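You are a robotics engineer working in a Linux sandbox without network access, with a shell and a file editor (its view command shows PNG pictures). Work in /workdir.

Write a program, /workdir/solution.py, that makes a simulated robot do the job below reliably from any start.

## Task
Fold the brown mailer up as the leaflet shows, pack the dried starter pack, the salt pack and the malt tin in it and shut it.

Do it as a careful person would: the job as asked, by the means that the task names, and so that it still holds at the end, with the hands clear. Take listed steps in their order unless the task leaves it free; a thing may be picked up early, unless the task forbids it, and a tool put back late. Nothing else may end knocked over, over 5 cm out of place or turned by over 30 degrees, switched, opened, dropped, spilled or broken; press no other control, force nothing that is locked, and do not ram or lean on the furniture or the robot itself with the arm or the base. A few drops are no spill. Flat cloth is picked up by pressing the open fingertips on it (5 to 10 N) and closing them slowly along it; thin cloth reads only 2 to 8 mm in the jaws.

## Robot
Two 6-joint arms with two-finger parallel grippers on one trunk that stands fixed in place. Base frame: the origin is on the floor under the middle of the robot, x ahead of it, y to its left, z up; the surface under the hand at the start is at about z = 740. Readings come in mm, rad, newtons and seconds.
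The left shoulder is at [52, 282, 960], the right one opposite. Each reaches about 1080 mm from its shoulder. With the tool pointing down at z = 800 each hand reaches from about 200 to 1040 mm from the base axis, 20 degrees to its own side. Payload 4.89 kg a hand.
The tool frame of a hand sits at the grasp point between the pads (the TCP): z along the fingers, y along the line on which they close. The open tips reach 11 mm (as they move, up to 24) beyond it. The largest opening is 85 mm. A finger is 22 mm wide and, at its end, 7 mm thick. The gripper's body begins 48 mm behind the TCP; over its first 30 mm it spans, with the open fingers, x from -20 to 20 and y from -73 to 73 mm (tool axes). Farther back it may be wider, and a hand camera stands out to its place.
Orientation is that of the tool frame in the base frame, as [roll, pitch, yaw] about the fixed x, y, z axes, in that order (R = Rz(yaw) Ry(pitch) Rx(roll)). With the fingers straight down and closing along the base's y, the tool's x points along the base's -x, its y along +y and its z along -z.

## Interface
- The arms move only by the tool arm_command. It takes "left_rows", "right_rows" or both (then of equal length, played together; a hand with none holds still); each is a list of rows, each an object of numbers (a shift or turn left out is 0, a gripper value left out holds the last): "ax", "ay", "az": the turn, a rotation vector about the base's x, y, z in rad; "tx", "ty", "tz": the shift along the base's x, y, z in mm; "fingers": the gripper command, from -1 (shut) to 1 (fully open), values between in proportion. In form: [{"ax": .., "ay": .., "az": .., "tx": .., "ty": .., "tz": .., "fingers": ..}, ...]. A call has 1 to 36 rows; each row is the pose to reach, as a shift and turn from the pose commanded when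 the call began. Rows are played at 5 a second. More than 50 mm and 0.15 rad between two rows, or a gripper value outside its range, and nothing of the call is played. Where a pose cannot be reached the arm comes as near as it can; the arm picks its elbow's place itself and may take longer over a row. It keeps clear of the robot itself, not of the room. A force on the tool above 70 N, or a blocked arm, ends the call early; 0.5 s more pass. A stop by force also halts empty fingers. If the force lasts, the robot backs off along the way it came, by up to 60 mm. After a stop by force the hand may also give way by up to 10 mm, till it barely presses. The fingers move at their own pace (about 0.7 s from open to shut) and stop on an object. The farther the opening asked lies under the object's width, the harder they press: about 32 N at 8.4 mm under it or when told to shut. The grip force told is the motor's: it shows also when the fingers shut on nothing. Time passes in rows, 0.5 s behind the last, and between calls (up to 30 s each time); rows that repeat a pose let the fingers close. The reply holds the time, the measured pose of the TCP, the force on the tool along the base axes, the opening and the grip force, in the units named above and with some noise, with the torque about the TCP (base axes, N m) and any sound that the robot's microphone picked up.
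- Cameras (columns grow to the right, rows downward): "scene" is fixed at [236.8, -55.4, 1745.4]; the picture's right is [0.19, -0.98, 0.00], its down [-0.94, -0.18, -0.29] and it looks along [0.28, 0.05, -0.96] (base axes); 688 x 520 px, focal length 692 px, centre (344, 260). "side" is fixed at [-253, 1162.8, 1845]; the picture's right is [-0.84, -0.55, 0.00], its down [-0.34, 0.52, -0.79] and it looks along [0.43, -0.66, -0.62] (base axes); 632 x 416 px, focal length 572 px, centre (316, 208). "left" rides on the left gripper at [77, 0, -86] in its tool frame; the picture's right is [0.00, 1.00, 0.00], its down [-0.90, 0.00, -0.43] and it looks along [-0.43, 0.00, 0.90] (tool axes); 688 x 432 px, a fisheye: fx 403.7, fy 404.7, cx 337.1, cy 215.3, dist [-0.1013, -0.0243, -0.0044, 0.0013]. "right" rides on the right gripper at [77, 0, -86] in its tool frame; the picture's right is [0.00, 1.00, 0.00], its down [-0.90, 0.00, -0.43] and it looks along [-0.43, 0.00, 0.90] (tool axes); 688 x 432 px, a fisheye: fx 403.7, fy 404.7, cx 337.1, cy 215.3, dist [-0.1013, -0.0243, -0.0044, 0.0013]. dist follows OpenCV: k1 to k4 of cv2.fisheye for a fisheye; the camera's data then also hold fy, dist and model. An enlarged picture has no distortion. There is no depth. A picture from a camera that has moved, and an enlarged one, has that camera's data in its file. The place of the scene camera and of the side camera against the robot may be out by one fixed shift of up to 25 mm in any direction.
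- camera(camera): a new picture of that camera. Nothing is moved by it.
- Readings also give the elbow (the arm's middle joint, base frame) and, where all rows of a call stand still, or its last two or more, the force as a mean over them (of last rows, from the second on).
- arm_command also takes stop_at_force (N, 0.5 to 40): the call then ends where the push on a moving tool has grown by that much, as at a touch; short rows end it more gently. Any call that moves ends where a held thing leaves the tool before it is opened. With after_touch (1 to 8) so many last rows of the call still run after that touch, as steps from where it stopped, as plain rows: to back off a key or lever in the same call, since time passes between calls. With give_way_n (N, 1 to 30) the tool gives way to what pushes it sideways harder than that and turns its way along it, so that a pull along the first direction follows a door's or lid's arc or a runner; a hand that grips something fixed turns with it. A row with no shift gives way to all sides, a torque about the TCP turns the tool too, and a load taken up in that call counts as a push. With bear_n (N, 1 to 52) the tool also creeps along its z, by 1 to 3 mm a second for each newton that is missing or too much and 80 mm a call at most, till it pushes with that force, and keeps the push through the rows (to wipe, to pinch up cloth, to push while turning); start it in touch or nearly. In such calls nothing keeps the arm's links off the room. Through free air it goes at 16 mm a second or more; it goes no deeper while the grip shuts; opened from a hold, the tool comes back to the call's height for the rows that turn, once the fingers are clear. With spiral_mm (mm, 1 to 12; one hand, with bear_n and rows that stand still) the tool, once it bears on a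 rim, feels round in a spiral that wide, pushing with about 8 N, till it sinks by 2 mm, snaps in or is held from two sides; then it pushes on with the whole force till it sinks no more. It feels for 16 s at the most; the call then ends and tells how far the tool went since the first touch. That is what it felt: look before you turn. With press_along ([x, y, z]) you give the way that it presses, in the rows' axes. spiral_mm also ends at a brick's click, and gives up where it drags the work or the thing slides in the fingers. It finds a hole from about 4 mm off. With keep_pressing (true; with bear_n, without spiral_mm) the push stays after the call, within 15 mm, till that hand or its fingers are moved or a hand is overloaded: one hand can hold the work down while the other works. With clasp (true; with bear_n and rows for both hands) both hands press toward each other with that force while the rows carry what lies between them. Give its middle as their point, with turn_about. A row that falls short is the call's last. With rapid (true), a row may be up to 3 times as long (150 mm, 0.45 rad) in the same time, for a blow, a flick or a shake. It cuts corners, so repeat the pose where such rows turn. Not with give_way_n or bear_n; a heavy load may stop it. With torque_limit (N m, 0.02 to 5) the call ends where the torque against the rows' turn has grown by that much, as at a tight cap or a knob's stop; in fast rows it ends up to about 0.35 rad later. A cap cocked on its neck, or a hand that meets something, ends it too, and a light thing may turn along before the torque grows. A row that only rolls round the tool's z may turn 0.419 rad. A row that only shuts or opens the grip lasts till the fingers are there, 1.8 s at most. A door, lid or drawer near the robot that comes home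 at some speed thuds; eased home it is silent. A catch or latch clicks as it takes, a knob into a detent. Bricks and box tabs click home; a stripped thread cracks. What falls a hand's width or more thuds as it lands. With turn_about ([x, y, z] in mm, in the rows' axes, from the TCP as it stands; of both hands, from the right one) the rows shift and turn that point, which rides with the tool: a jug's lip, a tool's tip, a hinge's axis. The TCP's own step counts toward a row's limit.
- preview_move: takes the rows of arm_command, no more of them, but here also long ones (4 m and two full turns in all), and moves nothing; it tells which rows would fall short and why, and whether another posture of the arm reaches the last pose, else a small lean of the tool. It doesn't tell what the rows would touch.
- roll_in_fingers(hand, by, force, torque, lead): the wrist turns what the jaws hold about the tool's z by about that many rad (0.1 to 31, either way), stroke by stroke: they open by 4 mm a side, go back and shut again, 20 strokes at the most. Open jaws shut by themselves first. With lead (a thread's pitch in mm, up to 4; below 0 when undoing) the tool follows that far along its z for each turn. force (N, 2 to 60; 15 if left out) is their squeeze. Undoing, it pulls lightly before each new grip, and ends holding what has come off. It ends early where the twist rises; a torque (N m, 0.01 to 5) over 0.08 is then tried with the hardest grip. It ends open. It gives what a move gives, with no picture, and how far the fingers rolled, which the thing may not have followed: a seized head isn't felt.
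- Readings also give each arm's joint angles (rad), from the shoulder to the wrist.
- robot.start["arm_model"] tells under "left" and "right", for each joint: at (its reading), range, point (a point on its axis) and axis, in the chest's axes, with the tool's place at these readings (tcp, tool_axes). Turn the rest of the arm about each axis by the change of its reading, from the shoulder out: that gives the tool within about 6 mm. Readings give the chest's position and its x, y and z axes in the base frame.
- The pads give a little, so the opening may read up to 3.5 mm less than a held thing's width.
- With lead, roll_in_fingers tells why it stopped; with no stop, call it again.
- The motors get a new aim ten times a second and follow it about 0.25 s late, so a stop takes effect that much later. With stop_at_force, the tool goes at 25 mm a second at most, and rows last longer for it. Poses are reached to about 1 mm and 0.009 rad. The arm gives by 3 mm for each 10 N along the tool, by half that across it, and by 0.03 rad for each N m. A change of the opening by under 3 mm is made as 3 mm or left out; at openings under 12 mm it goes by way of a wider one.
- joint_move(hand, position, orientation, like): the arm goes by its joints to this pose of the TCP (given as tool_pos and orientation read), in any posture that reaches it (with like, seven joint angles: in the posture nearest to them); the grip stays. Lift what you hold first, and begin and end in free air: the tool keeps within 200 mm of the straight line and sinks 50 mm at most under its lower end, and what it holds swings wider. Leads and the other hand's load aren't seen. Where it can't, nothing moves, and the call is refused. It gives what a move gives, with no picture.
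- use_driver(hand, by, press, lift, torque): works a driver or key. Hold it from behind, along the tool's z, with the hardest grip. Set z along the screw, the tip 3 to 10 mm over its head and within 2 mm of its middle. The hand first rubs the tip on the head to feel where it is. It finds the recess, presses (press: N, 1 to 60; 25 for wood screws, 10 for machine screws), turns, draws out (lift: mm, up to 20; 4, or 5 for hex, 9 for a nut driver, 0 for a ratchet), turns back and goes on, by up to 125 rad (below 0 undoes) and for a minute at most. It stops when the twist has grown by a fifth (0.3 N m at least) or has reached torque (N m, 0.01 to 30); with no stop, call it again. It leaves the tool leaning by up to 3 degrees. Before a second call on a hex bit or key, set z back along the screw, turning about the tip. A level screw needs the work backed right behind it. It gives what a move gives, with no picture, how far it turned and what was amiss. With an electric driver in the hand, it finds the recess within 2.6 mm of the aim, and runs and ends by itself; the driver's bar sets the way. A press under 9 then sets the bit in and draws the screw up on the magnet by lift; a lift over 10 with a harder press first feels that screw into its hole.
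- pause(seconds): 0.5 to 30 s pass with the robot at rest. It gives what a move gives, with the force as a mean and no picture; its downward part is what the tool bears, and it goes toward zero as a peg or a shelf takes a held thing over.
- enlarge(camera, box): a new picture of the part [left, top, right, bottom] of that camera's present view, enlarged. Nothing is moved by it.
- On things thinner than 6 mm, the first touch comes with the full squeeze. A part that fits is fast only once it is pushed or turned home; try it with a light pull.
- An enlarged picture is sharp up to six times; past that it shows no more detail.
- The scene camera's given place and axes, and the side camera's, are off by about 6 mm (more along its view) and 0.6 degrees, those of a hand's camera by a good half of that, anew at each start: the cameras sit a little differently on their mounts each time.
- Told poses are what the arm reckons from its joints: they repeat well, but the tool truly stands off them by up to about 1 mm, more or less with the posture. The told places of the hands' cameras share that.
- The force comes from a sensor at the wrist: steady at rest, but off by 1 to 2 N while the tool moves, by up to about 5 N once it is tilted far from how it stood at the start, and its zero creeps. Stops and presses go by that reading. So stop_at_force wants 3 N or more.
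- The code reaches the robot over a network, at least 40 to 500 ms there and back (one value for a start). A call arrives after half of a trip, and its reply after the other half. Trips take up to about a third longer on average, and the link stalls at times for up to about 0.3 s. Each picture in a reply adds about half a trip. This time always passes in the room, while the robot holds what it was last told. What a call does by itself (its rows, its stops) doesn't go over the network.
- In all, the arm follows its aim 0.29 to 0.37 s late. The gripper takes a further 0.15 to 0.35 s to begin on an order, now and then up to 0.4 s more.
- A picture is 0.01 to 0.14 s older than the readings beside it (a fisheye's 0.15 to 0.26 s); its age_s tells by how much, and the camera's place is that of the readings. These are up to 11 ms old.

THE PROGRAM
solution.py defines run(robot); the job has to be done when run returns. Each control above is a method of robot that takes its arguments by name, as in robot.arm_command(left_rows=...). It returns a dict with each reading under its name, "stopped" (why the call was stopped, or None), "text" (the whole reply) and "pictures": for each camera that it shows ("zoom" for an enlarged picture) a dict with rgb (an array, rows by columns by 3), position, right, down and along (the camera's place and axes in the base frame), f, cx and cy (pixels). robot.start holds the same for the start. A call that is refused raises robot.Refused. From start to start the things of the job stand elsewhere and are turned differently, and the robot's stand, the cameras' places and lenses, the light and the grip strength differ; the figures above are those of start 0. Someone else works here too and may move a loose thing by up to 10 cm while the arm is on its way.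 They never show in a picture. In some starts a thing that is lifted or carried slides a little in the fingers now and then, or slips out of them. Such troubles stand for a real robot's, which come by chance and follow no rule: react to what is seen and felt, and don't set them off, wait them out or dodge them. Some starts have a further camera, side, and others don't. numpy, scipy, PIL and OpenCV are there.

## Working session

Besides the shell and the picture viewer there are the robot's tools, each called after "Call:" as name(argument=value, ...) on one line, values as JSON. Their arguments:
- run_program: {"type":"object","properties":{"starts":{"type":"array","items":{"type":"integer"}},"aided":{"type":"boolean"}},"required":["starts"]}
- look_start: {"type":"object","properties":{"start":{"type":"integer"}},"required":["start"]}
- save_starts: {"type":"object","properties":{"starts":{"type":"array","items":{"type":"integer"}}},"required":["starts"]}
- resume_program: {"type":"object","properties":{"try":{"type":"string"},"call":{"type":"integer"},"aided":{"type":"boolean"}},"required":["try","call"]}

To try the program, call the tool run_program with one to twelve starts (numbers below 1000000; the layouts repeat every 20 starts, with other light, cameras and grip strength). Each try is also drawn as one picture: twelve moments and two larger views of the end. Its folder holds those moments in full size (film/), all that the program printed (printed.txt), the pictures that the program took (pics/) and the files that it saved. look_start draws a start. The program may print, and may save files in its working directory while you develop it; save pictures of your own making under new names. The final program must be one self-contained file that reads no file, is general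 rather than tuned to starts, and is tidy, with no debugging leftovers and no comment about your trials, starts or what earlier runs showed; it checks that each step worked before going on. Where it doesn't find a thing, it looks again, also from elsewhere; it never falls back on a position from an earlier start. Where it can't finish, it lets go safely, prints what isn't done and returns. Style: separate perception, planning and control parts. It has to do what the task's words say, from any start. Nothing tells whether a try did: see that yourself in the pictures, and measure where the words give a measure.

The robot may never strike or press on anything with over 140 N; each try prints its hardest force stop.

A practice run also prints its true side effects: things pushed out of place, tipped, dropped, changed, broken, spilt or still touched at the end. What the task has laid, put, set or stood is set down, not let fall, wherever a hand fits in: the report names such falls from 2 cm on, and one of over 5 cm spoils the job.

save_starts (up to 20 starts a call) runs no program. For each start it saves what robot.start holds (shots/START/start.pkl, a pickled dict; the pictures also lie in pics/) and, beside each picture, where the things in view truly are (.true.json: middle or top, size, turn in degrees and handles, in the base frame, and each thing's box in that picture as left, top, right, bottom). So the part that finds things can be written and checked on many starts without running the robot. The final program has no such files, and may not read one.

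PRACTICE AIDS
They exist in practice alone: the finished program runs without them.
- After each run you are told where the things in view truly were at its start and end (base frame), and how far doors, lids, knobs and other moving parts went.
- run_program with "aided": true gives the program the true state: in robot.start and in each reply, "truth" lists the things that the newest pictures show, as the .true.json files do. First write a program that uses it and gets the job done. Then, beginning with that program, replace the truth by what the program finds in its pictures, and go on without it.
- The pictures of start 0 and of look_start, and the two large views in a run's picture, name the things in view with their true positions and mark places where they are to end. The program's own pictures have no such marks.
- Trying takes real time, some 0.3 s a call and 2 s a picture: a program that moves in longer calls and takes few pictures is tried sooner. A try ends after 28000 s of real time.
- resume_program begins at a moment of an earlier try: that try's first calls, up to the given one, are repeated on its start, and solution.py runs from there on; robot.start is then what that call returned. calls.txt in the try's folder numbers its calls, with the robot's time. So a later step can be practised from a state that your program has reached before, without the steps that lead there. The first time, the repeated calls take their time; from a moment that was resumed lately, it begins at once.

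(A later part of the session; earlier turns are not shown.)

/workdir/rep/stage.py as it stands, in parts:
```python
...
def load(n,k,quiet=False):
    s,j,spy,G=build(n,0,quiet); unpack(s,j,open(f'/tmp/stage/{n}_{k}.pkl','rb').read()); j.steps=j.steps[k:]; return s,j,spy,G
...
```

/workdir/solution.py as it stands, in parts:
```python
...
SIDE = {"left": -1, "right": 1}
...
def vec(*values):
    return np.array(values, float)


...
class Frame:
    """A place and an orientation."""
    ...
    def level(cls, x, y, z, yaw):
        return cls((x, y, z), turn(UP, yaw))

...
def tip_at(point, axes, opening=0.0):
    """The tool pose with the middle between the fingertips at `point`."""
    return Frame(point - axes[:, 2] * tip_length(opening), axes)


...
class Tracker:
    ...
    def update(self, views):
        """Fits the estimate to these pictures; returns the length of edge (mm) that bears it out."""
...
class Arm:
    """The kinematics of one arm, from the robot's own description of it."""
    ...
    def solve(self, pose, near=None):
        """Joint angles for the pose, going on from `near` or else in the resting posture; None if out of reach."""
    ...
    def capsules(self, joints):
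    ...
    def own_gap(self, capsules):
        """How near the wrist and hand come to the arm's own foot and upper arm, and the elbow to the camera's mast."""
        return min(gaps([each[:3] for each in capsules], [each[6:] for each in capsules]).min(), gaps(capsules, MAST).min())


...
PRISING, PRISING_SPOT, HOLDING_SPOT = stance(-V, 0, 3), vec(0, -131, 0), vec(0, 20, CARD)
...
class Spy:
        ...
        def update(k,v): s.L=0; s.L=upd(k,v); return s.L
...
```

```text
truly, at the start (base frame, mm): brown mailer middle [346.0, 205.0, 741.0], turned -56.0 degrees; dried starter pack middle [537.0, -163.0, 748.0], turned 2.0 degrees; brown mailer inside top [350.0, 207.0, 743.0], turned -56.0 degrees; salt pack middle [309.0, -123.0, 748.0], turned -22.0 degrees; malt tin middle [446.0, -111.0, 748.0], turned 141.0 degrees; brown mailer tuck flap middle [544.0, 340.0, 741.0], turned to -0.0 degrees (shut 90.0, open 0.0); brown mailer right lid wing middle [539.0, 210.0, 741.0], turned to 0.0 degrees (shut 90.0, open 0.0); brown mailer lid middle [481.0, 297.0, 741.0], turned to -0.0 degrees (shut 90.0, open 0.0); leaflet middle [737.0, 30.0, 873.0], turned -96.0 degrees; brown mailer back wall middle [414.0, 251.0, 741.0], turned to -0.0 degrees (shut 90.0, open 0.0); brown mailer right back ear middle [476.0, 157.0, 741.0], turned to 0.0 degrees (shut 90.0, open 0.0); lid disc middle [490.0, -310.0, 750.0], turned -90.0 degrees; brown mailer left lid wing middle [422.0, 383.0, 741.0], turned to 0.0 degrees (shut 90.0, open 0.0); brown mailer right inner wall middle [454.0, 47.0, 741.0], turned to -0.0 degrees (shut 90.0, open 0.0); jar seal middle [395.0, -300.0, 745.0], turned -90.0 degrees; brown mailer right wall top middle [435.0, 75.0, 741.0], turned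 to -0.0 degrees (shut 90.0, open 0.0)
truly, at the end (base frame, mm): brown mailer middle [432.0, 217.0, 741.0], turned 0.0 degrees; dried starter pack middle [377.0, 216.0, 751.0], turned 88.0 degrees; brown mailer inside top [432.0, 221.0, 743.0], turned 0.0 degrees; salt pack middle [437.0, 221.0, 751.0], turned 91.0 degrees; malt tin middle [488.0, 239.0, 751.0], turned -129.0 degrees; airlock block middle [490.0, -570.0, 750.0], turned -90.0 degrees; raisin jar middle [425.0, -440.0, 799.0], turned -90.0 degrees; airlock bell middle [305.0, -490.0, 755.0], turned -90.0 degrees; yellow t-shirt middle [442.0, 739.0, 766.0], its own corners (two of the hem, then the upper outer ends) [[460.0, 731.0, 741.0], [426.0, 790.0, 741.0], [404.0, 826.0, 745.0], [508.0, 666.0, 741.0]], the middle of its top edge [442.0, 854.0, 741.0], 24% lying open; leaflet middle [704.0, -440.0, 873.0], turned -90.0 degrees; bored bung middle [305.0, -395.0, 749.0], turned -90.0 degrees; mill deck middle [440.0, -993.0, 758.0], turned -90.0 degrees; deck rest middle [440.0, -993.0, 746.0], turned -90.0 degrees
truly, parts that move: brown mailer tuck flap turns from 90 (shut) to 0 (open) degrees: -0 at the start, -0 to 108.4 on the way, 88.1 at the end; brown mailer right lid wing turns from 90 (shut) to 0 (open) degrees: 0 at the start, 0 to 159.3 on the way, 91.2 at the end; brown mailer lid turns from 90 (shut) to 0 (open) degrees: -0 at the start, -2.8 to 91.5 on the way, 91.5 at the end; brown mailer back wall turns from 90 (shut) to 0 (open) degrees: -0 at the start, -0 to 91.3 on the way, 91.1 at the end; brown mailer right back ear turns from 90 (shut) to 0 (open) degrees: 0 at the start, -3.1 to 149.3 on the way, 89.5 at the end; brown mailer left lid wing turns from 90 (shut) to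 0 (open) degrees: 0 at the start, -1.3 to 159.8 on the way, 91.1 at the end; brown mailer right inner wall turns from 90 (shut) to 0 (open) degrees: -0 at the start, -0 to 108.7 on the way, 95.8 at the end; brown mailer right wall top turns from 90 (shut) to 0 (open) degrees: -0 at the start, -0.6 to 98.8 on the way, 83.4 at the end
raising the front and back walls: it did not come out as it should
raising the outer side walls: it did not come out as it should
The mailer is folded, packed and shut.

start 69: the program ran to its end; ended at 924 s after 381 calls; force stops 0; side effects: none; picture: runs/037_start69/film.png
truly, at the start (base frame, mm): brown mailer middle [447.0, 167.0, 741.0], turned -5.0 degrees; dried starter pack middle [365.0, -16.0, 748.0], turned -142.0 degrees; brown mailer inside top [448.0, 171.0, 743.0], turned -5.0 degrees; salt pack middle [590.0, -28.0, 748.0], turned 178.0 degrees; malt tin middle [457.0, -138.0, 748.0], turned -106.0 degrees; brown mailer right lid wing middle [567.0, 319.0, 741.0], turned to 0.0 degrees (shut 90.0, open 0.0); leaflet middle [797.0, 151.0, 873.0], turned -84.0 degrees; brown mailer right back ear middle [567.0, 236.0, 741.0], turned to 0.0 degrees (shut 90.0, open 0.0); brown mailer tuck flap middle [470.0, 405.0, 741.0], turned to -0.0 degrees (shut 90.0, open 0.0); lid disc middle [540.0, -310.0, 750.0], turned -90.0 degrees; brown mailer lid middle [463.0, 329.0, 741.0], turned to -0.0 degrees (shut 90.0, open 0.0); brown mailer right inner wall middle [637.0, 149.0, 741.0], turned to -0.0 degrees (shut 90.0, open 0.0); brown mailer right wall top middle [605.0, 152.0, 741.0], turned to -0.0 degrees (shut 90.0, open 0.0); brown mailer right outer wall middle [571.0, 155.0, 741.0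], turned to -0.0 degrees (shut 90.0, open 0.0); jar seal middle [445.0, -300.0, 745.0], turned -90.0 degrees; brown mailer back wall middle [455.0, 249.0, 741.0], turned to -0.0 degrees (shut 90.0, open 0.0)
truly, at the end (base frame, mm): brown mailer middle [417.0, 218.0, 741.0], turned 0.0 degrees; dried starter pack middle [367.0, 216.0, 751.0], turned -90.0 degrees; brown mailer inside top [417.0, 222.0, 743.0], turned 0.0 degrees; salt pack middle [422.0, 221.0, 751.0], turned -90.0 degrees; malt tin middle [471.0, 245.0, 751.0], turned -9.0 degrees; airlock block middle [540.0, -570.0, 750.0], turned -90.0 degrees; raisin jar middle [475.0, -440.0, 799.0], turned -90.0 degrees; airlock bell middle [355.0, -490.0, 755.0], turned -90.0 degrees; bored bung middle [355.0, -395.0, 749.0], turned -90.0 degrees; yellow t-shirt middle [492.0, 739.0, 766.0], its own corners (two of the hem, then the upper outer ends) [[510.0, 731.0, 741.0], [476.0, 790.0, 741.0], [454.0, 826.0, 745.0], [558.0, 666.0, 741.0]], the middle of its top edge [492.0, 854.0, 741.0], 24% lying open; mill deck middle [490.0, -993.0, 758.0], turned -90.0 degrees; leaflet middle [754.0, -440.0, 873.0], turned -90.0 degrees; deck rest middle [490.0, -993.0, 746.0], turned -90.0 degrees
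truly, parts that move: brown mailer right lid wing turns from 90 (shut) to 0 (open) degrees: 0 at the start, 0 to 158.7 on the way, 91.5 at the end; brown mailer right back ear turns from 90 (shut) to 0 (open) degrees: 0 at the start, -2.9 to 150.2 on the way, 89.5 at the end; brown mailer tuck flap turns from 90 (shut) to 0 (open) degrees: -0 at the start, -0.6 to 111.8 on the way, 88.1 at the end; brown mailer lid turns from 90 (shut) to 0 (open) degrees: -0 at the start, -2.2 to 91.5 on the way, 91.5 at the end; brown mailer right inner wall turns from 90 (shut) to 0 (open) degrees: -0 at the start, -0 to 109.2 on the way, 95.3 at the end; brown mailer right wall top turns from 90 (shut) to 0 (open) degrees: -0 at the start, -0.5 to 99.1 on the way, 84 at the end; brown mailer right outer wall turns from 90 (shut) to 0 (open) degrees: -0 at the start, -0 to 90.4 on the way, 89.6 at the end; brown mailer back wall turns from 90 (shut) to 0 (open) degrees: -0 at the start, -0 to 91.3 on the way, 91.1 at the end
The mailer is folded, packed and shut.

start 70: the program ran to its end; ended at 829 s after 402 calls; force stops 0; side effects: none; picture: runs/037_start70/film.png
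truly, at the start (base frame, mm): brown mailer middle [363.0, 209.0, 741.0], turned -85.0 degrees; dried starter pack middle [502.0, -205.0, 748.0], turned 98.0 degrees; brown mailer inside top [367.0, 210.0, 743.0], turned -85.0 degrees; salt pack middle [321.0, -210.0, 748.0], turned 114.0 degrees; malt tin middle [298.0, -125.0, 748.0], turned 75.0 degrees; brown mailer lid middle [525.0, 225.0, 741.0], turned to -0.0 degrees (shut 90.0, open 0.0); brown mailer tuck flap middle [601.0, 232.0, 741.0], turned to -0.0 degrees (shut 90.0, open 0.0); brown mailer left lid wing middle [515.0, 328.0, 741.0], turned to 0.0 degrees (shut 90.0, open 0.0); brown mailer back wall middle [445.0, 217.0, 741.0], turned to -0.0 degrees (shut 90.0, open 0.0); leaflet middle [704.0, -490.0, 873.0], turned -90.0 degrees; brown mailer left back ear middle [433.0, 329.0, 741.0], turned to 0.0 degrees (shut 90.0, open 0.0); brown mailer right lid wing middle [535.0, 121.0, 741.0], turned to 0.0 degrees (shut 90.0, open 0.0); brown mailer right back ear middle [454.0, 105.0, 741.0], turned to 0.0 degrees (shut 90.0, open 0.0); brown mailer left outer wall middle [352.0, 333.0, 741.0], turned to -0.0 degrees (shut 90.0, open 0.0); leaflet middle [724.0, 26.0, 873.0], turned -97.0 degrees; brown mailer left wall top middle [348.0, 367.0, 741.0], turned to -0.0 degrees (shut 90.0, open 0.0)
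truly, at the end (base frame, mm): brown mailer middle [433.0, 220.0, 741.0], turned 0.0 degrees; dried starter pack middle [382.0, 217.0, 751.0], turned -91.0 degrees; brown mailer inside top [433.0, 224.0, 743.0], turned 0.0 degrees; salt pack middle [440.0, 223.0, 751.0], turned -91.0 degrees; malt tin middle [485.0, 241.0, 751.0], turned 167.0 degrees; airlock block middle [490.0, -620.0, 750.0], turned -90.0 degrees; raisin jar middle [425.0, -490.0, 799.0], turned -90.0 degrees; airlock bell middle [305.0, -540.0, 755.0], turned -90.0 degrees; yellow t-shirt middle [442.0, 689.0, 765.0], its own corners (two of the hem, then the upper outer ends) [[460.0, 681.0, 741.0], [426.0, 740.0, 741.0], [404.0, 776.0, 745.0], [508.0, 616.0, 741.0]], the middle of its top edge [441.0, 806.0, 741.0], 24% lying open; bored bung middle [305.0, -445.0, 749.0], turned -90.0 degrees; leaflet middle [704.0, -490.0, 873.0], turned -90.0 degrees; lid disc middle [490.0, -360.0, 750.0], turned -90.0 degrees; jar seal middle [395.0, -350.0, 745.0], turned -90.0 degrees; stoneware weight middle [305.0, -360.0, 752.0], turned -90.0 degrees
truly, parts that move: brown mailer lid turns from 90 (shut) to 0 (open) degrees: -0 at the start, -2.2 to 91.5 on the way, 91.5 at the end; brown mailer tuck flap turns from 90 (shut) to 0 (open) degrees: -0 at the start, -0.6 to 109.8 on the way, 88.1 at the end; brown mailer left lid wing turns from 90 (shut) to 0 (open) degrees: 0 at the start, -1.3 to 158.3 on the way, 90.3 at the end; brown mailer back wall turns from 90 (shut) to 0 (open) degrees: -0 at the start, -0 to 91.3 on the way, 91.1 at the end; brown mailer left back ear turns from 90 (shut) to 0 (open) degrees: 0 at the start, -1.1 to 149.3 on the way, 89.5 at the end; brown mailer right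 lid wing turns from 90 (shut) to 0 (open) degrees: 0 at the start, 0 to 157.6 on the way, 89.9 at the end; brown mailer right back ear turns from 90 (shut) to 0 (open) degrees: 0 at the start, -3.3 to 147.4 on the way, 89.5 at the end; brown mailer left outer wall turns from 90 (shut) to 0 (open) degrees: -0 at the start, -0 to 90.4 on the way, 89.6 at the end
raising the front and back walls: it did not come out as it should
The mailer is folded, packed and shut.

start 71: the program ran to its end; ended at 923 s after 406 calls; force stops 0; side effects: none; picture: runs/037_start71/film.png
truly, at the start (base frame, mm): brown mailer middle [442.0, 252.0, 741.0], turned -27.0 degrees; dried starter pack middle [569.0, -131.0, 748.0], turned -146.0 degrees; brown mailer inside top [444.0, 256.0, 743.0], turned -27.0 degrees; salt pack middle [349.0, -48.0, 748.0], turned -32.0 degrees; malt tin middle [484.0, -43.0, 748.0], turned -100.0 degrees; brown mailer right lid wing middle [609.0, 350.0, 741.0], turned to 0.0 degrees (shut 90.0, open 0.0); lid disc middle [590.0, -260.0, 750.0], turned -90.0 degrees; jar seal middle [495.0, -250.0, 745.0], turned -90.0 degrees; brown mailer tuck flap middle [550.0, 466.0, 741.0], turned to -0.0 degrees (shut 90.0, open 0.0); brown mailer lid middle [515.0, 397.0, 741.0], turned to -0.0 degrees (shut 90.0, open 0.0); brown mailer right front ear middle [507.0, 129.0, 741.0], turned to -0.0 degrees (shut 90.0, open 0.0); brown mailer right back ear middle [579.0, 273.0, 741.0], turned to 0.0 degrees (shut 90.0, open 0.0); brown mailer back wall middle [479.0, 325.0, 741.0], turned to -0.0 degrees (shut 90.0, open 0.0); brown mailer right inner wall middle [613.0, 166.0, 741.0], turned to -0.0 degrees (shut 90.0,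 open 0.0); stoneware weight middle [405.0, -260.0, 752.0], turned -90.0 degrees; leaflet middle [843.0, 73.0, 873.0], turned -87.0 degrees
truly, at the end (base frame, mm): brown mailer middle [447.0, 219.0, 741.0], turned 0.0 degrees; dried starter pack middle [393.0, 218.0, 751.0], turned -92.0 degrees; brown mailer inside top [447.0, 223.0, 743.0], turned 0.0 degrees; salt pack middle [453.0, 221.0, 751.0], turned 90.0 degrees; malt tin middle [503.0, 245.0, 751.0], turned -7.0 degrees; airlock bell middle [405.0, -440.0, 755.0], turned -90.0 degrees; airlock block middle [590.0, -520.0, 750.0], turned -90.0 degrees; raisin jar middle [525.0, -390.0, 799.0], turned -90.0 degrees; mill deck middle [540.0, -943.0, 758.0], turned -90.0 degrees; deck rest middle [540.0, -943.0, 746.0], turned -90.0 degrees; bored bung middle [405.0, -345.0, 749.0], turned -90.0 degrees; yellow t-shirt middle [542.0, 789.0, 766.0], its own corners (two of the hem, then the upper outer ends) [[560.0, 781.0, 741.0], [526.0, 840.0, 741.0], [504.0, 876.0, 745.0], [608.0, 716.0, 741.0]], the middle of its top edge [542.0, 904.0, 741.0], 24% lying open
truly, parts that move: brown mailer right lid wing turns from 90 (shut) to 0 (open) degrees: 0 at the start, 0 to 159 on the way, 91.3 at the end; brown mailer tuck flap turns from 90 (shut) to 0 (open) degrees: -0 at the start, -0.7 to 111.7 on the way, 88.7 at the end; brown mailer lid turns from 90 (shut) to 0 (open) degrees: -0 at the start, -2.4 to 90.9 on the way, 90.9 at the end; brown mailer right front ear turns from 90 (shut) to 0 (open) degrees: -0 at the start, -18 to 156.1 on the way, 89.4 at the end; brown mailer right back ear turns from 90 (shut) to 0 (open) degrees: 0 at the start, -3.2 to 149.2 on the way, 89.5 at the end; brown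 mailer back wall turns from 90 (shut) to 0 (open) degrees: -0 at the start, -0 to 91.3 on the way, 91 at the end; brown mailer right inner wall turns from 90 (shut) to 0 (open) degrees: -0 at the start, -0 to 110 on the way, 97.8 at the end; brown mailer right wall top turns from 90 (shut) to 0 (open) degrees: -0 at the start, -0.6 to 98.9 on the way, 81.5 at the end
packing the three things: the thing was not where the fingers closed
The mailer is folded, packed and shut.

start 72: the program ran to its end; ended at 154 s after 67 calls; force stops 3, the hardest at 70 N; side effects: none; picture: runs/037_start72/film.png
truly, at the start (base frame, mm): brown mailer middle [439.0, 241.0, 741.0], turned -108.0 degrees; dried starter pack middle [321.0, -150.0, 748.0], turned -120.0 degrees; brown mailer inside top [443.0, 240.0, 743.0], turned -108.0 degrees; salt pack middle [378.0, -28.0, 748.0], turned -34.0 degrees; malt tin middle [488.0, -95.0, 748.0], turned 145.0 degrees; brown mailer left inner wall middle [497.0, 423.0, 741.0], turned to -0.0 degrees (shut 90.0, open 0.0); brown mailer left wall top middle [487.0, 392.0, 741.0], turned to -0.0 degrees (shut 90.0, open 0.0); brown mailer left back ear middle [550.0, 324.0, 741.0], turned to 0.0 degrees (shut 90.0, open 0.0); brown mailer left outer wall middle [477.0, 359.0, 741.0], turned to -0.0 degrees (shut 90.0, open 0.0); brown mailer left lid wing middle [625.0, 291.0, 741.0], turned to 0.0 degrees (shut 90.0, open 0.0); lid disc middle [540.0, -260.0, 750.0], turned -90.0 degrees; leaflet middle [754.0, -390.0, 873.0], turned -90.0 degrees; brown mailer left front ear middle [397.0, 373.0, 741.0], turned to -0.0 degrees (shut 90.0, open 0.0); jar seal middle [445.0, -250.0, 745.0], turned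 -90.0 degrees; raisin jar middle [475.0, -390.0, 799.0], turned -90.0 degrees; brown mailer back wall middle [517.0, 216.0, 741.0], turned to -0.0 degrees (shut 90.0, open 0.0)
truly, at the end (base frame, mm): brown mailer middle [441.0, 244.0, 741.0], turned -108.0 degrees; dried starter pack middle [321.0, -150.0, 748.0], turned -120.0 degrees; brown mailer inside top [445.0, 243.0, 743.0], turned -108.0 degrees; salt pack middle [378.0, -28.0, 748.0], turned -34.0 degrees; malt tin middle [488.0, -95.0, 748.0], turned 145.0 degrees; airlock block middle [540.0, -520.0, 750.0], turned -90.0 degrees; airlock bell middle [355.0, -440.0, 755.0], turned -90.0 degrees; raisin jar middle [475.0, -390.0, 799.0], turned -90.0 degrees; yellow t-shirt middle [492.0, 789.0, 766.0], its own corners (two of the hem, then the upper outer ends) [[510.0, 781.0, 741.0], [476.0, 840.0, 741.0], [454.0, 876.0, 745.0], [558.0, 716.0, 741.0]], the middle of its top edge [492.0, 904.0, 741.0], 24% lying open; mill deck middle [490.0, -943.0, 758.0], turned -90.0 degrees; deck rest middle [490.0, -943.0, 746.0], turned -90.0 degrees; notched side panel middle [614.0, -952.0, 783.0], turned -90.0 degrees; bored bung middle [355.0, -345.0, 749.0], turned -90.0 degrees; plain back panel middle [650.0, -952.0, 783.0], turned -90.0 degrees
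truly, parts that move: brown mailer left inner wall turns from 90 (shut) to 0 (open) degrees: -0 at the start, -0 to -0 on the way, -0 at the end; brown mailer left wall top turns from 90 (shut) to 0 (open) degrees: -0 at the start, -0 to -0 on the way, -0 at the end; brown mailer left back ear turns from 90 (shut) to 0 (open) degrees: 0 at the start, 0 to 0 on the way, 0 at the end; brown mailer left outer wall turns from 90 (shut) to 0 (open) degrees: -0 at the start, -0 to -0 on the way, 0 at the end; brown mailer left lid wing turns from 90 (shut) to 0 (open) degrees: 0 at the start, 0 to 0 on the way, 0 at the end; brown mailer left front ear turns from 90 (shut) to 0 (open) degrees: -0 at the start, -0 to -0 on the way, 0 at the end; brown mailer back wall turns from 90 (shut) to 0 (open) degrees: -0 at the start, -0 to -0 on the way, 0 at the end; brown mailer right lid wing turns from 90 (shut) to 0 (open) degrees: 0 at the start, 0 to 0 on the way, 0 at the end
raising the front and back walls: the left hand was stopped: stopped in row 4 (left hand): the force on the tool passed its limit at 70 N (the readings are from after the stop); the commanded pose is now the measured one
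raising the front and back walls: the left hand was stopped: stopped in row 2 (left hand): the force on the tool passed its limit at 70 N (the readings are from after the stop); the commanded pose is now the measured one
raising the front and back walls: the left hand was stopped: stopped in row 2 (left hand): the force on the tool passed its limit at 70 N (the readings are from after the stop); the commanded pose is now the measured one
Stopped: the left hand was stopped: stopped in row 2 (left hand): the force on the tool passed its limit at 70 N (the readings are from after the stop); the commanded pose is now the measured one. Not done: raising the front and back walls; folding in the ears; raising the outer side walls; locking the side walls; packing the three things; folding the lid's flap and wings; shutting the lid.

start 73: the program ran to its end; ended at 840 s after 376 calls; force stops 0; side effects: none; picture: runs/037_start73/film.png
truly, at the start (base frame, mm): brown mailer middle [427.0, 122.0, 741.0], turned 11.0 degrees; dried starter pack middle [274.0, -76.0, 748.0], turned -179.0 degrees; brown mailer inside top [426.0, 126.0, 743.0], turned 11.0 degrees; salt pack middle [440.0, -134.0, 748.0], turned 10.0 degrees; malt tin middle [503.0, -47.0, 748.0], turned -96.0 degrees; leaflet middle [704.0, -390.0, 873.0], turned -90.0 degrees; brown mailer right lid wing middle [499.0, 302.0, 741.0], turned to 0.0 degrees (shut 90.0, open 0.0); brown mailer right back ear middle [522.0, 223.0, 741.0], turned to 0.0 degrees (shut 90.0, open 0.0); lid disc middle [490.0, -260.0, 750.0], turned -90.0 degrees; brown mailer lid middle [396.0, 282.0, 741.0], turned to -0.0 degrees (shut 90.0, open 0.0); brown mailer back wall middle [411.0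, 203.0, 741.0], turned to -0.0 degrees (shut 90.0, open 0.0); brown mailer right outer wall middle [548.0, 146.0, 741.0], turned to -0.0 degrees (shut 90.0, open 0.0); brown mailer tuck flap middle [382.0, 357.0, 741.0], turned to -0.0 degrees (shut 90.0, open 0.0); brown mailer right wall top middle [582.0, 152.0, 741.0], turned to -0.0 degrees (shut 90.0, open 0.0); brown mailer right inner wall middle [614.0, 158.0, 741.0], turned to -0.0 degrees (shut 90.0, open 0.0); leaflet middle [759.0, 146.0, 873.0], turned -92.0 degrees
truly, at the end (base frame, mm): brown mailer middle [416.0, 222.0, 741.0], turned 0.0 degrees; dried starter pack middle [361.0, 218.0, 751.0], turned -91.0 degrees; brown mailer inside top [416.0, 226.0, 743.0], turned 0.0 degrees; salt pack middle [420.0, 226.0, 751.0], turned 91.0 degrees; malt tin middle [471.0, 244.0, 751.0], turned -5.0 degrees; airlock block middle [490.0, -520.0, 750.0], turned -90.0 degrees; raisin jar middle [425.0, -390.0, 799.0], turned -90.0 degrees; airlock bell middle [305.0, -440.0, 755.0], turned -90.0 degrees; mill deck middle [440.0, -943.0, 758.0], turned -90.0 degrees; deck rest middle [440.0, -943.0, 746.0], turned -90.0 degrees; notched side panel middle [564.0, -952.0, 783.0], turned -90.0 degrees; plain back panel middle [600.0, -952.0, 783.0], turned -90.0 degrees; leaflet middle [704.0, -390.0, 873.0], turned -90.0 degrees; notched side panel middle [636.0, -952.0, 783.0], turned -90.0 degrees; bored bung middle [305.0, -345.0, 749.0], turned -90.0 degrees; panel rack middle [600.0, -952.0, 750.0], turned -90.0 degrees
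truly, parts that move: brown mailer right lid wing turns from 90 (shut) to 0 (open) degrees: 0 at the start, 0 to 159.3 on the way, 90.7 at the end; brown mailer right back ear turns from 90 (shut) to 0 (open) degrees: 0 at the start, -3.2 to 150.3 on the way, 89.5 at the end; brown mailer lid turns from 90 (shut) to 0 (open) degrees: -0 at the start, -2.7 to 91.4 on the way, 91.4 at the end; brown mailer back wall turns from 90 (shut) to 0 (open) degrees: -0 at the start, -0 to 91.3 on the way, 91 at the end; brown mailer right outer wall turns from 90 (shut) to 0 (open) degrees: -0 at the start, -0 to 90.4 on the way, 89.6 at the end; brown mailer tuck flap turns from 90 (shut) to 0 (open) degrees: -0 at the start, -1 to 110.2 on the way, 88.2 at the end; brown mailer right wall top turns from 90 (shut) to 0 (open) degrees: -0 at the start, -0.6 to 99.3 on the way, 81.2 at the end; brown mailer right inner wall turns from 90 (shut) to 0 (open) degrees: -0 at the start, -0 to 109.4 on the way, 98 at the end
The mailer is folded, packed and shut.

start 255: the program ran to its end; ended at 925 s after 430 calls; force stops 1, the hardest at 70 N; side effects: none; picture: runs/037_start255/film.png
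truly, at the start (base frame, mm): brown mailer middle [438.0, 126.0, 741.0], turned -105.0 degrees; dried starter pack middle [510.0, -120.0, 748.0], turned 171.0 degrees; brown mailer inside top [442.0, 125.0, 743.0], turned -105.0 degrees; salt pack middle [635.0, -127.0, 748.0], turned 94.0 degrees; malt tin middle [382.0, -257.0, 748.0], turned 127.0 degrees; brown mailer left back ear middle [546.0, 213.0, 741.0], turned to 0.0 degrees (shut 90.0, open 0.0); brown mailer back wall middle [517.0, 104.0, 741.0], turned to -0.0 degrees (shut 90.0, open 0.0); brown mailer left lid wing middle [623.0, 183.0, 741.0], turned to 0.0 degrees (shut 90.0, open 0.0); brown mailer lid middle [595.0, 83.0, 741.0], turned to -0.0 degrees (shut 90.0, open 0.0); brown mailer left outer wall middle [471.0, 245.0, 741.0], turned to -0.0 degrees (shut 90.0, open 0.0); brown mailer left wall top middle [480.0, 278.0, 741.0], turned to -0.0 degrees (shut 90.0, open 0.0); jar seal middle [495.0, -350.0, 745.0], turned -90.0 degrees; lid disc middle [590.0, -360.0, 750.0], turned -90.0 degrees; brown mailer left inner wall middle [489.0, 310.0, 741.0], turned to -0.0 degrees (shut 90.0, open 0.0); brown mailer tuck flap middle [669.0, 62.0, 741.0], turned to -0.0 degrees (shut 90.0, open 0.0); brown mailer left front ear middle [390.0, 256.0, 741.0], turned to -0.0 degrees (shut 90.0, open 0.0)
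truly, at the end (base frame, mm): brown mailer middle [440.0, 219.0, 741.0], turned 1.0 degrees; dried starter pack middle [385.0, 216.0, 751.0], turned -91.0 degrees; brown mailer inside top [440.0, 223.0, 743.0], turned 1.0 degrees; salt pack middle [445.0, 222.0, 751.0], turned -89.0 degrees; malt tin middle [496.0, 242.0, 751.0], turned -112.0 degrees; airlock bell middle [405.0, -540.0, 755.0], turned -90.0 degrees; raisin jar middle [525.0, -490.0, 799.0], turned -90.0 degrees; airlock block middle [590.0, -620.0, 750.0], turned -90.0 degrees; bored bung middle [405.0, -445.0, 749.0], turned -90.0 degrees; stoneware weight middle [405.0, -360.0, 752.0], turned -90.0 degrees; jar seal middle [495.0, -350.0, 745.0], turned -90.0 degrees; yellow t-shirt middle [542.0, 689.0, 766.0], its own corners (two of the hem, then the upper outer ends) [[560.0, 681.0, 741.0], [526.0, 740.0, 741.0], [504.0, 776.0, 745.0], [608.0, 616.0, 741.0]], the middle of its top edge [542.0, 804.0, 741.0], 24% lying open; lid disc middle [590.0, -360.0, 750.0], turned -90.0 degrees
truly, parts that move: brown mailer left back ear turns from 90 (shut) to 0 (open) degrees: 0 at the start, -1.1 to 148.5 on the way, 89.5 at the end; brown mailer back wall turns from 90 (shut) to 0 (open) degrees: -0 at the start, -0 to 91.3 on the way, 91.2 at the end; brown mailer left lid wing turns from 90 (shut) to 0 (open) degrees: 0 at the start, -1.4 to 158.7 on the way, 90.6 at the end; brown mailer lid turns from 90 (shut) to 0 (open) degrees: -0 at the start, -2.6 to 91.5 on the way, 91.5 at the end; brown mailer left outer wall turns from 90 (shut) to 0 (open) degrees: -0 at the start, -0 to 90.4 on the way, 89.6 at the end; brown mailer left wall top turns from 90 (shut) to 0 (open) degrees: -0 at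 the start, -0 to 99.6 on the way, 93 at the end; brown mailer left inner wall turns from 90 (shut) to 0 (open) degrees: -0 at the start, -0 to 109.6 on the way, 86.3 at the end; brown mailer tuck flap turns from 90 (shut) to 0 (open) degrees: -0 at the start, -0.3 to 111 on the way, 88.1 at the end
raising the front and back walls: the left hand was stopped: stopped in row 4 (left hand): the force on the tool passed its limit at 70 N (the readings are from after the stop); the commanded pose is now the measured one
packing the three things: the thing slipped out of the fingers
The mailer is folded, packed and shut.

start 77: the program ran to its end; ended at 757 s after 364 calls; force stops 0; side effects: none; picture: runs/037_start77/film.png
truly, at the start (base frame, mm): brown mailer middle [352.0, 225.0, 741.0], turned -91.0 degrees; dried starter pack middle [280.0, -66.0, 748.0], turned -133.0 degrees; brown mailer inside top [356.0, 225.0, 743.0], turned -91.0 degrees; salt pack middle [403.0, -46.0, 748.0], turned -62.0 degrees; malt tin middle [516.0, -57.0, 748.0], turned 0.0 degrees; lid disc middle [490.0, -210.0, 750.0], turned -90.0 degrees; jar seal middle [395.0, -200.0, 745.0], turned -90.0 degrees; leaflet middle [704.0, -340.0, 873.0], turned -90.0 degrees; raisin jar middle [425.0, -340.0, 799.0], turned -90.0 degrees; brown mailer left lid wing middle [516.0, 326.0, 741.0], turned to 0.0 degrees (shut 90.0, open 0.0); brown mailer right lid wing middle [512.0, 118.0, 741.0], turned to 0.0 degrees (shut 90.0, open 0.0); brown mailer left back ear middle [434.0, 336.0, 741.0], turned to 0.0 degrees (shut 90.0, open 0.0); brown mailer right inner wall middle [348.0, 35.0, 741.0], turned to -0.0 degrees (shut 90.0, open 0.0); stoneware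 weight middle [305.0, -210.0, 752.0], turned -90.0 degrees; brown mailer right back ear middle [430.0, 111.0, 741.0], turned to 0.0 degrees (shut 90.0, open 0.0); brown mailer left inner wall middle [355.0, 416.0, 741.0], turned to -0.0 degrees (shut 90.0, open 0.0)
truly, at the end (base frame, mm): brown mailer middle [418.0, 220.0, 741.0], turned -1.0 degrees; dried starter pack middle [364.0, 218.0, 751.0], turned -91.0 degrees; brown mailer inside top [418.0, 224.0, 743.0], turned -1.0 degrees; salt pack middle [423.0, 222.0, 751.0], turned 90.0 degrees; malt tin middle [472.0, 243.0, 751.0], turned 93.0 degrees; airlock block middle [490.0, -470.0, 750.0], turned -90.0 degrees; mill deck middle [440.0, -893.0, 758.0], turned -90.0 degrees; yellow t-shirt middle [442.0, 839.0, 766.0], its own corners (two of the hem, then the upper outer ends) [[460.0, 831.0, 741.0], [426.0, 890.0, 741.0], [404.0, 926.0, 745.0], [508.0, 766.0, 741.0]], the middle of its top edge [442.0, 954.0, 741.0], 24% lying open; notched side panel middle [564.0, -902.0, 783.0], turned -90.0 degrees; plain back panel middle [600.0, -902.0, 783.0], turned -90.0 degrees; raisin jar middle [425.0, -340.0, 799.0], turned -90.0 degrees; notched side panel middle [636.0, -902.0, 783.0], turned -90.0 degrees; airlock bell middle [305.0, -390.0, 755.0], turned -90.0 degrees; panel rack middle [600.0, -902.0, 750.0], turned -90.0 degrees
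truly, parts that move: brown mailer left lid wing turns from 90 (shut) to 0 (open) degrees: 0 at the start, -1.3 to 159.2 on the way, 90.9 at the end; brown mailer right lid wing turns from 90 (shut) to 0 (open) degrees: 0 at the start, 0 to 160.5 on the way, 91.5 at the end; brown mailer left back ear turns from 90 (shut) to 0 (open) degrees: 0 at the start, -1.1 to 149.9 on the way, 89.5 at the end; brown mailer right inner wall turns from 90 (shut) to 0 (open) degrees: -0 at the start, -0 to 110 on the way, 97.7 at the end; brown mailer right back ear turns from 90 (shut) to 0 (open) degrees: 0 at the start, -3.3 to 150.7 on the way, 89.5 at the end; brown mailer left inner wall turns from 90 (shut) to 0 (open) degrees: -0 at the start, -0 to 110.3 on the way, 96.5 at the end; brown mailer right wall top turns from 90 (shut) to 0 (open) degrees: -0 at the start, -0.6 to 99 on the way, 81.5 at the end; brown mailer left outer wall turns from 90 (shut) to 0 (open) degrees: -0 at the start, -0 to 90.4 on the way, 89.6 at the end
The mailer is folded, packed and shut.

start 66: the program ran to its end; ended at 835 s after 393 calls; force stops 0; side effects: none; picture: runs/037_start66/film.png
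truly, at the start (base frame, mm): brown mailer middle [461.0, 383.0, 741.0], turned -62.0 degrees; dried starter pack middle [340.0, 76.0, 748.0], turned 114.0 degrees; brown mailer inside top [465.0, 385.0, 743.0], turned -62.0 degrees; salt pack middle [504.0, -16.0, 748.0], turned 157.0 degrees; malt tin middle [607.0, -55.0, 748.0], turned -163.0 degrees; brown mailer left lid wing middle [555.0, 552.0, 741.0], turned to 0.0 degrees (shut 90.0, open 0.0); brown mailer lid middle [604.0, 460.0, 741.0], turned to -0.0 degrees (shut 90.0, open 0.0); brown mailer tuck flap middle [672.0, 496.0, 741.0], turned to -0.0 degrees (shut 90.0, open 0.0); brown mailer left back ear middle [479.0, 520.0, 741.0], turned to 0.0 degrees (shut 90.0, open 0.0); brown mailer back wall middle [533.0, 422.0, 741.0], turned to -0.0 degrees (shut 90.0, open 0.0); lid disc middle [590.0, -210.0, 750.0], turned -90.0 degrees; jar seal middle [495.0, -200.0, 745.0], turned -90.0 degrees; brown mailer right lid wing middle [654.0, 368.0, 741.0], turned to 0.0 degrees (shut 90.0, open 0.0); brown mailer left outer wall middle [402.0, 492.0, 741.0], turned to -0.0 degrees (shut 90.0, open 0.0); brown mailer left wall top middle [386.0, 522.0, 741.0], turned to -0.0 degrees (shut 90.0, open 0.0); brown mailer left inner wall middle [371.0, 551.0, 741.0], turned to -0.0 degrees (shut 90.0, open 0.0)
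truly, at the end (base frame, mm): brown mailer middle [455.0, 221.0, 741.0], turned 0.0 degrees; brown mailer inside top [455.0, 225.0, 743.0], turned 0.0 degrees; salt pack middle [460.0, 222.0, 751.0], turned -89.0 degrees; malt tin middle [507.0, 241.0, 751.0], turned -74.0 degrees; mill deck middle [540.0, -893.0, 758.0], turned -90.0 degrees; airlock block middle [590.0, -470.0, 750.0], turned -90.0 degrees; airlock bell middle [405.0, -390.0, 755.0], turned -90.0 degrees; raisin jar middle [525.0, -340.0, 799.0], turned -90.0 degrees; notched side panel middle [664.0, -902.0, 783.0], turned -90.0 degrees; yellow t-shirt middle [542.0, 839.0, 766.0], its own corners (two of the hem, then the upper outer ends) [[560.0, 831.0, 741.0], [526.0, 890.0, 741.0], [504.0, 926.0, 745.0], [608.0, 766.0, 741.0]], the middle of its top edge [542.0, 954.0, 741.0], 24% lying open; plain back panel middle [700.0, -902.0, 783.0], turned -90.0 degrees
truly, parts that move: brown mailer left lid wing turns from 90 (shut) to 0 (open) degrees: 0 at the start, -1.4 to 159.1 on the way, 90.8 at the end; brown mailer lid turns from 90 (shut) to 0 (open) degrees: -0 at the start, -2.3 to 91.1 on the way, 91.1 at the end; brown mailer tuck flap turns from 90 (shut) to 0 (open) degrees: -0 at the start, -0.5 to 106.5 on the way, 88.5 at the end; brown mailer left back ear turns from 90 (shut) to 0 (open) degrees: 0 at the start, -1.1 to 150.5 on the way, 89.5 at the end; brown mailer back wall turns from 90 (shut) to 0 (open) degrees: -0 at the start, -0 to 91.3 on the way, 90.9 at the end; brown mailer right lid wing turns from 90 (shut) to 0 (open) degrees: 0 at the start, 0 to 158.5 on the way, 90 at the end; brown mailer left outer wall turns from 90 (shut) to 0 (open) degrees: -0 at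 the start, -0 to 90.4 on the way, 89.6 at the end; brown mailer left wall top turns from 90 (shut) to 0 (open) degrees: -0 at the start, -0 to 99.5 on the way, 82.8 at the end
raising the front and back walls: it did not come out as it should
The mailer is folded, packed and shut.
```

```bash
cd /workdir; ./lg 037 72 | cut -c1-170; sed -n '/^2[2-9] /p;/^3[0-3] /p' runs/037_start72/all.txt | sed 's/\.0,/,/g; s/\.0\]/]/g' | cut -c1-140
```

```text
  21 t 45 map edge 228 back 704 {'malt': ['488 -95 -90'], 'drie': ['320 -152 -35'], 'salt': ['378 -30 -125']} 
  21 t 45 gauged 439 243 -108 err(-1.7 -0.4 0.1) [[16.3, 22.7, -0.1, 0.1, 0.2, -0.3], [1.3, 0.1, 0.7, -0.2, -0.1, -0.0], [-1.2, 3.7, -4.1, -0.2, -0.2, -0.2]] 
  21 t 45 plan left -60 [-1.7 -4.7 -8.7] 
  25 t 58   hold_down right err(-1.0 -0.1 -0.0) R[10.1  0.4 34.6] w0.0  
  26 t 58 look 439 243 -108 L1800 err(-1.3 -0.6 -0.0) 
  30 t 67     > stopped in row 4 (left hand): the force on the tool passed its limit at 70 N (the readings are from after the stop) 
  30 t 67 !! prise_front_wall the left hand was stopped: stopped in row 4 (left hand): the force on the tool passed its limit at 70 N (the readings are from after the sto
  37 t 83 look 439 244 -108 L2010 err(-1.6 -0.6 0.1) 
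  37 t 83 plan left -60 [-1.7 -4.7 -8.7] 
  41 t 95   hold_down right err(-1.4 -0.8 -0.1) R[10.3  1.1 37.5] w0.0  
  42 t 95 look 439 244 -108 L1800 err(-1.6 -0.8 -0.1) 
  45 t103     > stopped in row 2 (left hand): the force on the tool passed its limit at 70 N (the readings are from after the stop) 
  45 t103 !! prise_front_wall the left hand was stopped: stopped in row 2 (left hand): the force on the tool passed its limit at 70 N (the readings are from after the sto
  52 t119 look 440 245 -108 L2005 err(-1.7 -0.8 0.2) 
  52 t119 plan left -60 [-1.7 -4.7 -8.7] 
  56 t130   hold_down right err(-1.2 -1.4 -0.0) R[11.4  0.6 39.6] w0.0  
  57 t130 look 440 245 -108 L1750 err(-1.6 -1.3 -0.0) 
  60 t138     > stopped in row 2 (left hand): the force on the tool passed its limit at 70 N (the readings are from after the stop) 
  60 t138 !! prise_front_wall the left hand was stopped: stopped in row 2 (left hand): the force on the tool passed its limit at 70 N (the readings are from after the sto
  67 t154 look 440 246 -108 L1915 err(-1.7 -1.2 0.2) 
  67 t154 end err(-1.7 -1.2 0.2) 
22 t54 arm_command ('l', [200, 770, 1040], [-0, -0, 0], 85.2) ('r', [480, 220, 866], [2, 1, -1], 0.0) bw=-0 rbe=0 lid=-0 lbe=0 row=-0 fw=0 l
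23 t55 arm_command ('l', [200, 770, 1040], [0, 0, 0], 85.2) ('r', [468, 228, 779], [1, 1, -1], 0.0) bw=-0 fw=0 rbe=0 row=-0 lbe=0 lid=-0 low
24 t57 arm_command ('l', [200, 770, 1040], [0, 0, 0], 85.2) ('r', [467, 230, 769], [-1, -5, 24], 0.0) bw=0 fw=-0 rbe=0 lbe=0 row=0 low=0 lid
25 t58 arm_command ('l', [200, 770, 1040], [-0, -0, 0], 85.2) ('r', [467, 230, 768], [-3, -10, 35], 0.0) bw=0 fw=0 rbe=0 lbe=0 row=0 low=0 l
27 t63 arm_command ('l', [335, 340, 875], [0, 0, 0], 0.0) ('r', [467, 230, 768], [-1, -8, 34], 0.0) bw=0 fw=0 rbe=0 row=0 lbe=0 low=0 lid=-0
28 t65 arm_command ('l', [334, 340, 774], [-0, -0, 1], 0.0) ('r', [467, 230, 768], [-2, -8, 35], 0.0) bw=0 lfe=0 fw=0 rbe=0 row=0 lbe=0 low=
29 t66 arm_command ('l', [334, 340, 765], [-0, 0, 2], 0.0) ('r', [467, 230, 768], [-1, -8, 34], 0.0) bw=0 lfe=0 fw=0 rbe=0 row=0 lbe=0 low=0
30 t67 arm_command ('l', [339, 339, 764], [-0, -0, 0], 0.0) ('r', [467, 230, 769], [1, 0, 4], 0.0) bw=0 lfe=0 fw=0 rbe=0 lbe=0 row=0 low=0 l
31 t69 arm_command ('l', [343, 338, 854], [-0, -0, -0], 0.0) ('r', [468, 230, 769], [1, -0, 3], 0.0) bw=0 fw=-0 rbe=0 lbe=0 row=0 lfe=0 low=
32 t70 arm_command ('l', [344, 338, 980], [-0, -0, -0], 0.0) ('r', [468, 230, 769], [1, 1, 2], 0.0) bw=0 fw=-0 rbe=0 lbe=0 row=0 low=0 lid=-
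33 t74 arm_command ('l', [200, 770, 1040], [0, 0, -0], 0.0) ('r', [468, 230, 769], [1, -1, 3], 0.0) bw=0 fw=-0 rbe=0 lbe=0 row=0 low=0 lid=-
```

```bash
cd /workdir; ./lg 037 255 | sed -n 3,16p | cut -c1-170; sed -n '/^2[4-9] /p;/^3[0-3] /p' runs/037_start255/all.txt | sed 's/\.0,/,/g; s/\.0\]/]/g' | cut -c1-140; ./lg 030 54 | grep -B3 -A1 "70 N" | cut -c1-170
```

```text
  21 t 47 plan left -60 [-1.7 -4.7 -8.7] 
  25 t 59   hold_down right err(0.1 0.6 -0.0) R[ 8.8 -3.1 36.5] w0.0  
  26 t 59 look 438 125 -105 L1540 err(0.8 -0.3 0.0) 
  30 t 70     > stopped in row 4 (left hand): the force on the tool passed its limit at 70 N (the readings are from after the stop) 
  30 t 70 !! prise_front_wall the left hand was stopped: stopped in row 4 (left hand): the force on the tool passed its limit at 70 N (the readings are from after the sto
  37 t 86 look 438 125 -105 L1970 err(0.9 -0.8 -0.4) 
  37 t 86 plan left -60 [-1.7 -4.7 -8.7] 
  41 t 97   hold_down right err(1.1 -0.6 0.0) R[ 8.8 -1.9 40.3] w0.0  
  42 t 97 look 438 126 -105 L1515 err(1.0 -0.6 -0.0) [fw~5/0] 
  52 t120   prise_front_wall left err(2.4 -2.1 0.8) fw=56 R[ 7.1  2.1 38.3] w0.0  
  59 t136 look 440 126 -106 L1765 err(1.4 -0.5 -0.0) 
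  62 t136 map edge 284 back 768 {'malt': ['382 -258 -90'], 'drie': ['510 -120 -100'], 'salt': ['635 -128 -175']} 
  62 t136 station walls 392 206 -90 
  62 t136 plan slide right 6 of 6 392 206 -90 
24 t58 arm_command ('l', [200, 770, 1041], [0, 1, -1], 85.2) ('r', [467, 113, 768], [-2, -6, 26], 0.0) bw=0 fw=-0 rbe=0 row=0 lbe=0 lid=-0 l
25 t59 arm_command ('l', [200, 769, 1041], [1, 0, -1], 85.2) ('r', [467, 113, 768], [-5, -8, 36], 0.0) bw=0 fw=0 rbe=0 row=0 lbe=0 lid=-0 lo
27 t65 arm_command ('l', [330, 218, 875], [1, 0, 1], 0.0) ('r', [468, 114, 768], [-5, -7, 37], 0.0) bw=0 fw=0 rbe=0 row=0 lbe=0 lid=-0 low=0
28 t67 arm_command ('l', [328, 218, 774], [0, -0, 0], 0.0) ('r', [468, 114, 768], [-5, -7, 37], 0.0) bw=0 lfe=0 fw=0 rbe=0 row=0 lbe=0 lid=-
29 t68 arm_command ('l', [330, 217, 765], [0, 0, 3], 0.0) ('r', [468, 114, 768], [-4, -7, 36], 0.0) bw=0 lfe=0 fw=0 rbe=0 row=0 lbe=0 lid=-0
30 t70 arm_command ('l', [336, 216, 764], [2, -0, 0], 0.0) ('r', [468, 114, 769], [-2, 0, 5], 0.0) bw=0 lfe=0 fw=-0 rbe=0 row=0 lbe=0 lid=-0
31 t72 arm_command ('l', [341, 214, 854], [-1, -0, -0], 0.0) ('r', [468, 114, 769], [-1, 1, -0], 0.0) bw=0 fw=0 rbe=0 row=0 lbe=0 lfe=0 lid=
32 t73 arm_command ('l', [340, 214, 980], [-0, 0, -0], 0.0) ('r', [468, 114, 769], [-0, 1, -0], 0.0) bw=0 fw=0 rbe=0 row=0 lbe=0 lid=-0 low=
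33 t78 arm_command ('l', [200, 770, 1039], [1, -0, -1], 0.0) ('r', [468, 114, 769], [-0, 1, -1], 0.0) bw=0 fw=0 rbe=0 row=0 lbe=0 lid=-0 low
  21 t 48 plan left -60 [-1.7 -4.7 -8.7] 
  25 t 61   hold_down right err(1.1 0.2 0.2) R[ 9.3 -5.4 40. ] w0.0  
  26 t 61 look 491 61 -102 L770 err(0.6 -0.5 0.2) 
  33 t 76     > stopped in row 2 (right hand): the force on the tool passed its limit at 70 N (the readings are from after the stop) 
  33 t 76 !! prise_front_wall the left hand was stopped: stopped in row 2 (right hand): the force on the tool passed its limit at 70 N (the readings are from after the st
  40 t 93 look 494 60 -103 L1515 err(1.6 -0.1 0.2) 
```

```bash
cd /workdir; sed -n '/^4[3-6] /p;/^5[89] /p;/^60 /p' runs/037_start72/all.txt | sed 's/\.0,/,/g; s/\.0\]/]/g' | cut -c1-110; for d in runs/037_start* runs/030_start*; do echo ${d:5} $(grep -E "plan (left|right)|prise_front_wall" $d/log.txt | sed -E 's/^ *[0-9]+ t *[0-9]+ +//; s/err\([^)]*\)//; s/[LR]\[[^]]*\] w[0-9.]+//; s/the left hand.*/STOP/; s/prise_front_wall//; s/sc .*//' | tr '\n' ' ' | cut -c1-120) $(grep -m1 gauged $d/log.txt | awk '{print $(4),$(5),$(6),$7}'); done; python3 - <<'E'
import pickle,numpy as np
G={}; exec(open('/workdir/solution.py').read(),G); globals().update(G)
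st=pickle.load(open('/workdir/shots/12/start.pkl','rb')); arms={h:Arm(st,h) for h in SIDE}
box=Frame.level(439,243,740,-108); p=box*tip_at(vec(-60,-131,0),PRISING); q=arms['left'].solve(p); c=arms['left'].capsules(q); print(p.origin,np.degrees(q),arms['left'].own_gap(c))
E
```

```text
43 t100 arm_command ('l', [334, 341, 874], [-0, 0, 1], 0.0) ('r', [468, 230, 769], [-2, -9, 37], 0.0) bw=0 fw=
44 t101 arm_command ('l', [334, 340, 775], [-1, -0, 0], 0.0) ('r', [468, 230, 769], [-2, -9, 38], 0.0) bw=0 lf
45 t103 arm_command ('l', [334, 341, 765], [0, 0, 1], 0.0) ('r', [468, 231, 769], [-1, -1, 4], 0.0) bw=0 lfe=0
46 t104 arm_command ('l', [338, 340, 853], [-1, 0, -0], 0.0) ('r', [469, 231, 769], [0, 1, 4], 0.0) bw=0 fw=0 
58 t135 arm_command ('l', [335, 342, 874], [-0, -0, 0], 0.0) ('r', [469, 232, 768], [-2, -10, 39], 0.0) bw=0 f
59 t136 arm_command ('l', [335, 342, 775], [-0, -0, 0], 0.0) ('r', [469, 232, 768], [-3, -10, 40], 0.0) bw=0 l
60 t138 arm_command ('l', [335, 342, 764], [-1, -0, 0], 0.0) ('r', [469, 233, 769], [-0, -0, 4], 0.0) bw=0 lfe
037_start255 plan left -60 [-1.7 -4.7 -8.7] !! STOP plan left -60 [-1.7 -4.7 -8.7] left fw=56 gauged 439 126 -105
037_start60 plan left -60 [-1.7 -4.7 -8.7] left fw=56 gauged 429 205 -156
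037_start61 plan right -60 [-1.7 -4.7 -8.7] right fw=58 gauged 558 76 34
037_start64 plan right 60 [ 1.7 -4.7 -8.7] right fw=56 gauged 382 115 -25
037_start66 plan right 60 [ 1.7 -4.7 -8.7] right plan right 60 [ 1.7 -4.7 -8.7] right fw=56 gauged 461 383 -62
037_start67 plan right 60 [ 1.7 -4.7 -8.7] right fw=5 plan right 60 [ 1.7 -4.7 -8.7] right fw=57 gauged 347 205 -56
037_start69 plan right 60 [ 1.7 -4.7 -8.7] right fw=58 gauged 448 166 -5
037_start70 plan right 60 [ 1.7 -4.7 -8.7] right plan right 60 [ 1.7 -4.7 -8.7] right fw=56 gauged 362 209 -85
037_start71 plan right 60 [ 1.7 -4.7 -8.7] right fw=56 gauged 443 252 -27
037_start72 plan left -60 [-1.7 -4.7 -8.7] !! STOP plan left -60 [-1.7 -4.7 -8.7] !! STOP plan left -60 [-1.7 -4.7 -8.7] !! ST gauged 439 243 -108
037_start73 plan right -60 [-1.7 -4.7 -8.7] right fw=57 gauged 427 123 11
037_start77 plan right 60 [ 1.7 -4.7 -8.7] right fw=56 gauged 353 226 -91
030_start37 plan right 60 [ 1.7 -4.7 -8.7] right fw=57 gauged 351 225 -91
030_start42 plan right 60 [ 1.7 -4.7 -8.7] right fw=56 gauged 293 230 -82
030_start43 plan right 60 [ 1.7 -4.7 -8.7] right fw=56 gauged 460 280 1
030_start45 plan right 60 [ 1.7 -4.7 -8.7] right fw=56 gauged 414 243 -15
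030_start46
030_start54 plan left -60 [-1.7 -4.7 -8.7] !! STOP plan left -60 [-1.7 -4.7 -8.7] left fw=57 gauged 492 61 -102
030_start59 plan right 60 [ 1.7 -4.7 -8.7] right fw=56 gauged 298 175 -89
030_start78 plan left -60 [-1.7 -4.7 -8.7] left fw=58 gauged 449 197 132
[334.2 340.2 764.2] [-10.3   5.9 155.8 159.1  91.4 -28.3] 47.80900958857353
```

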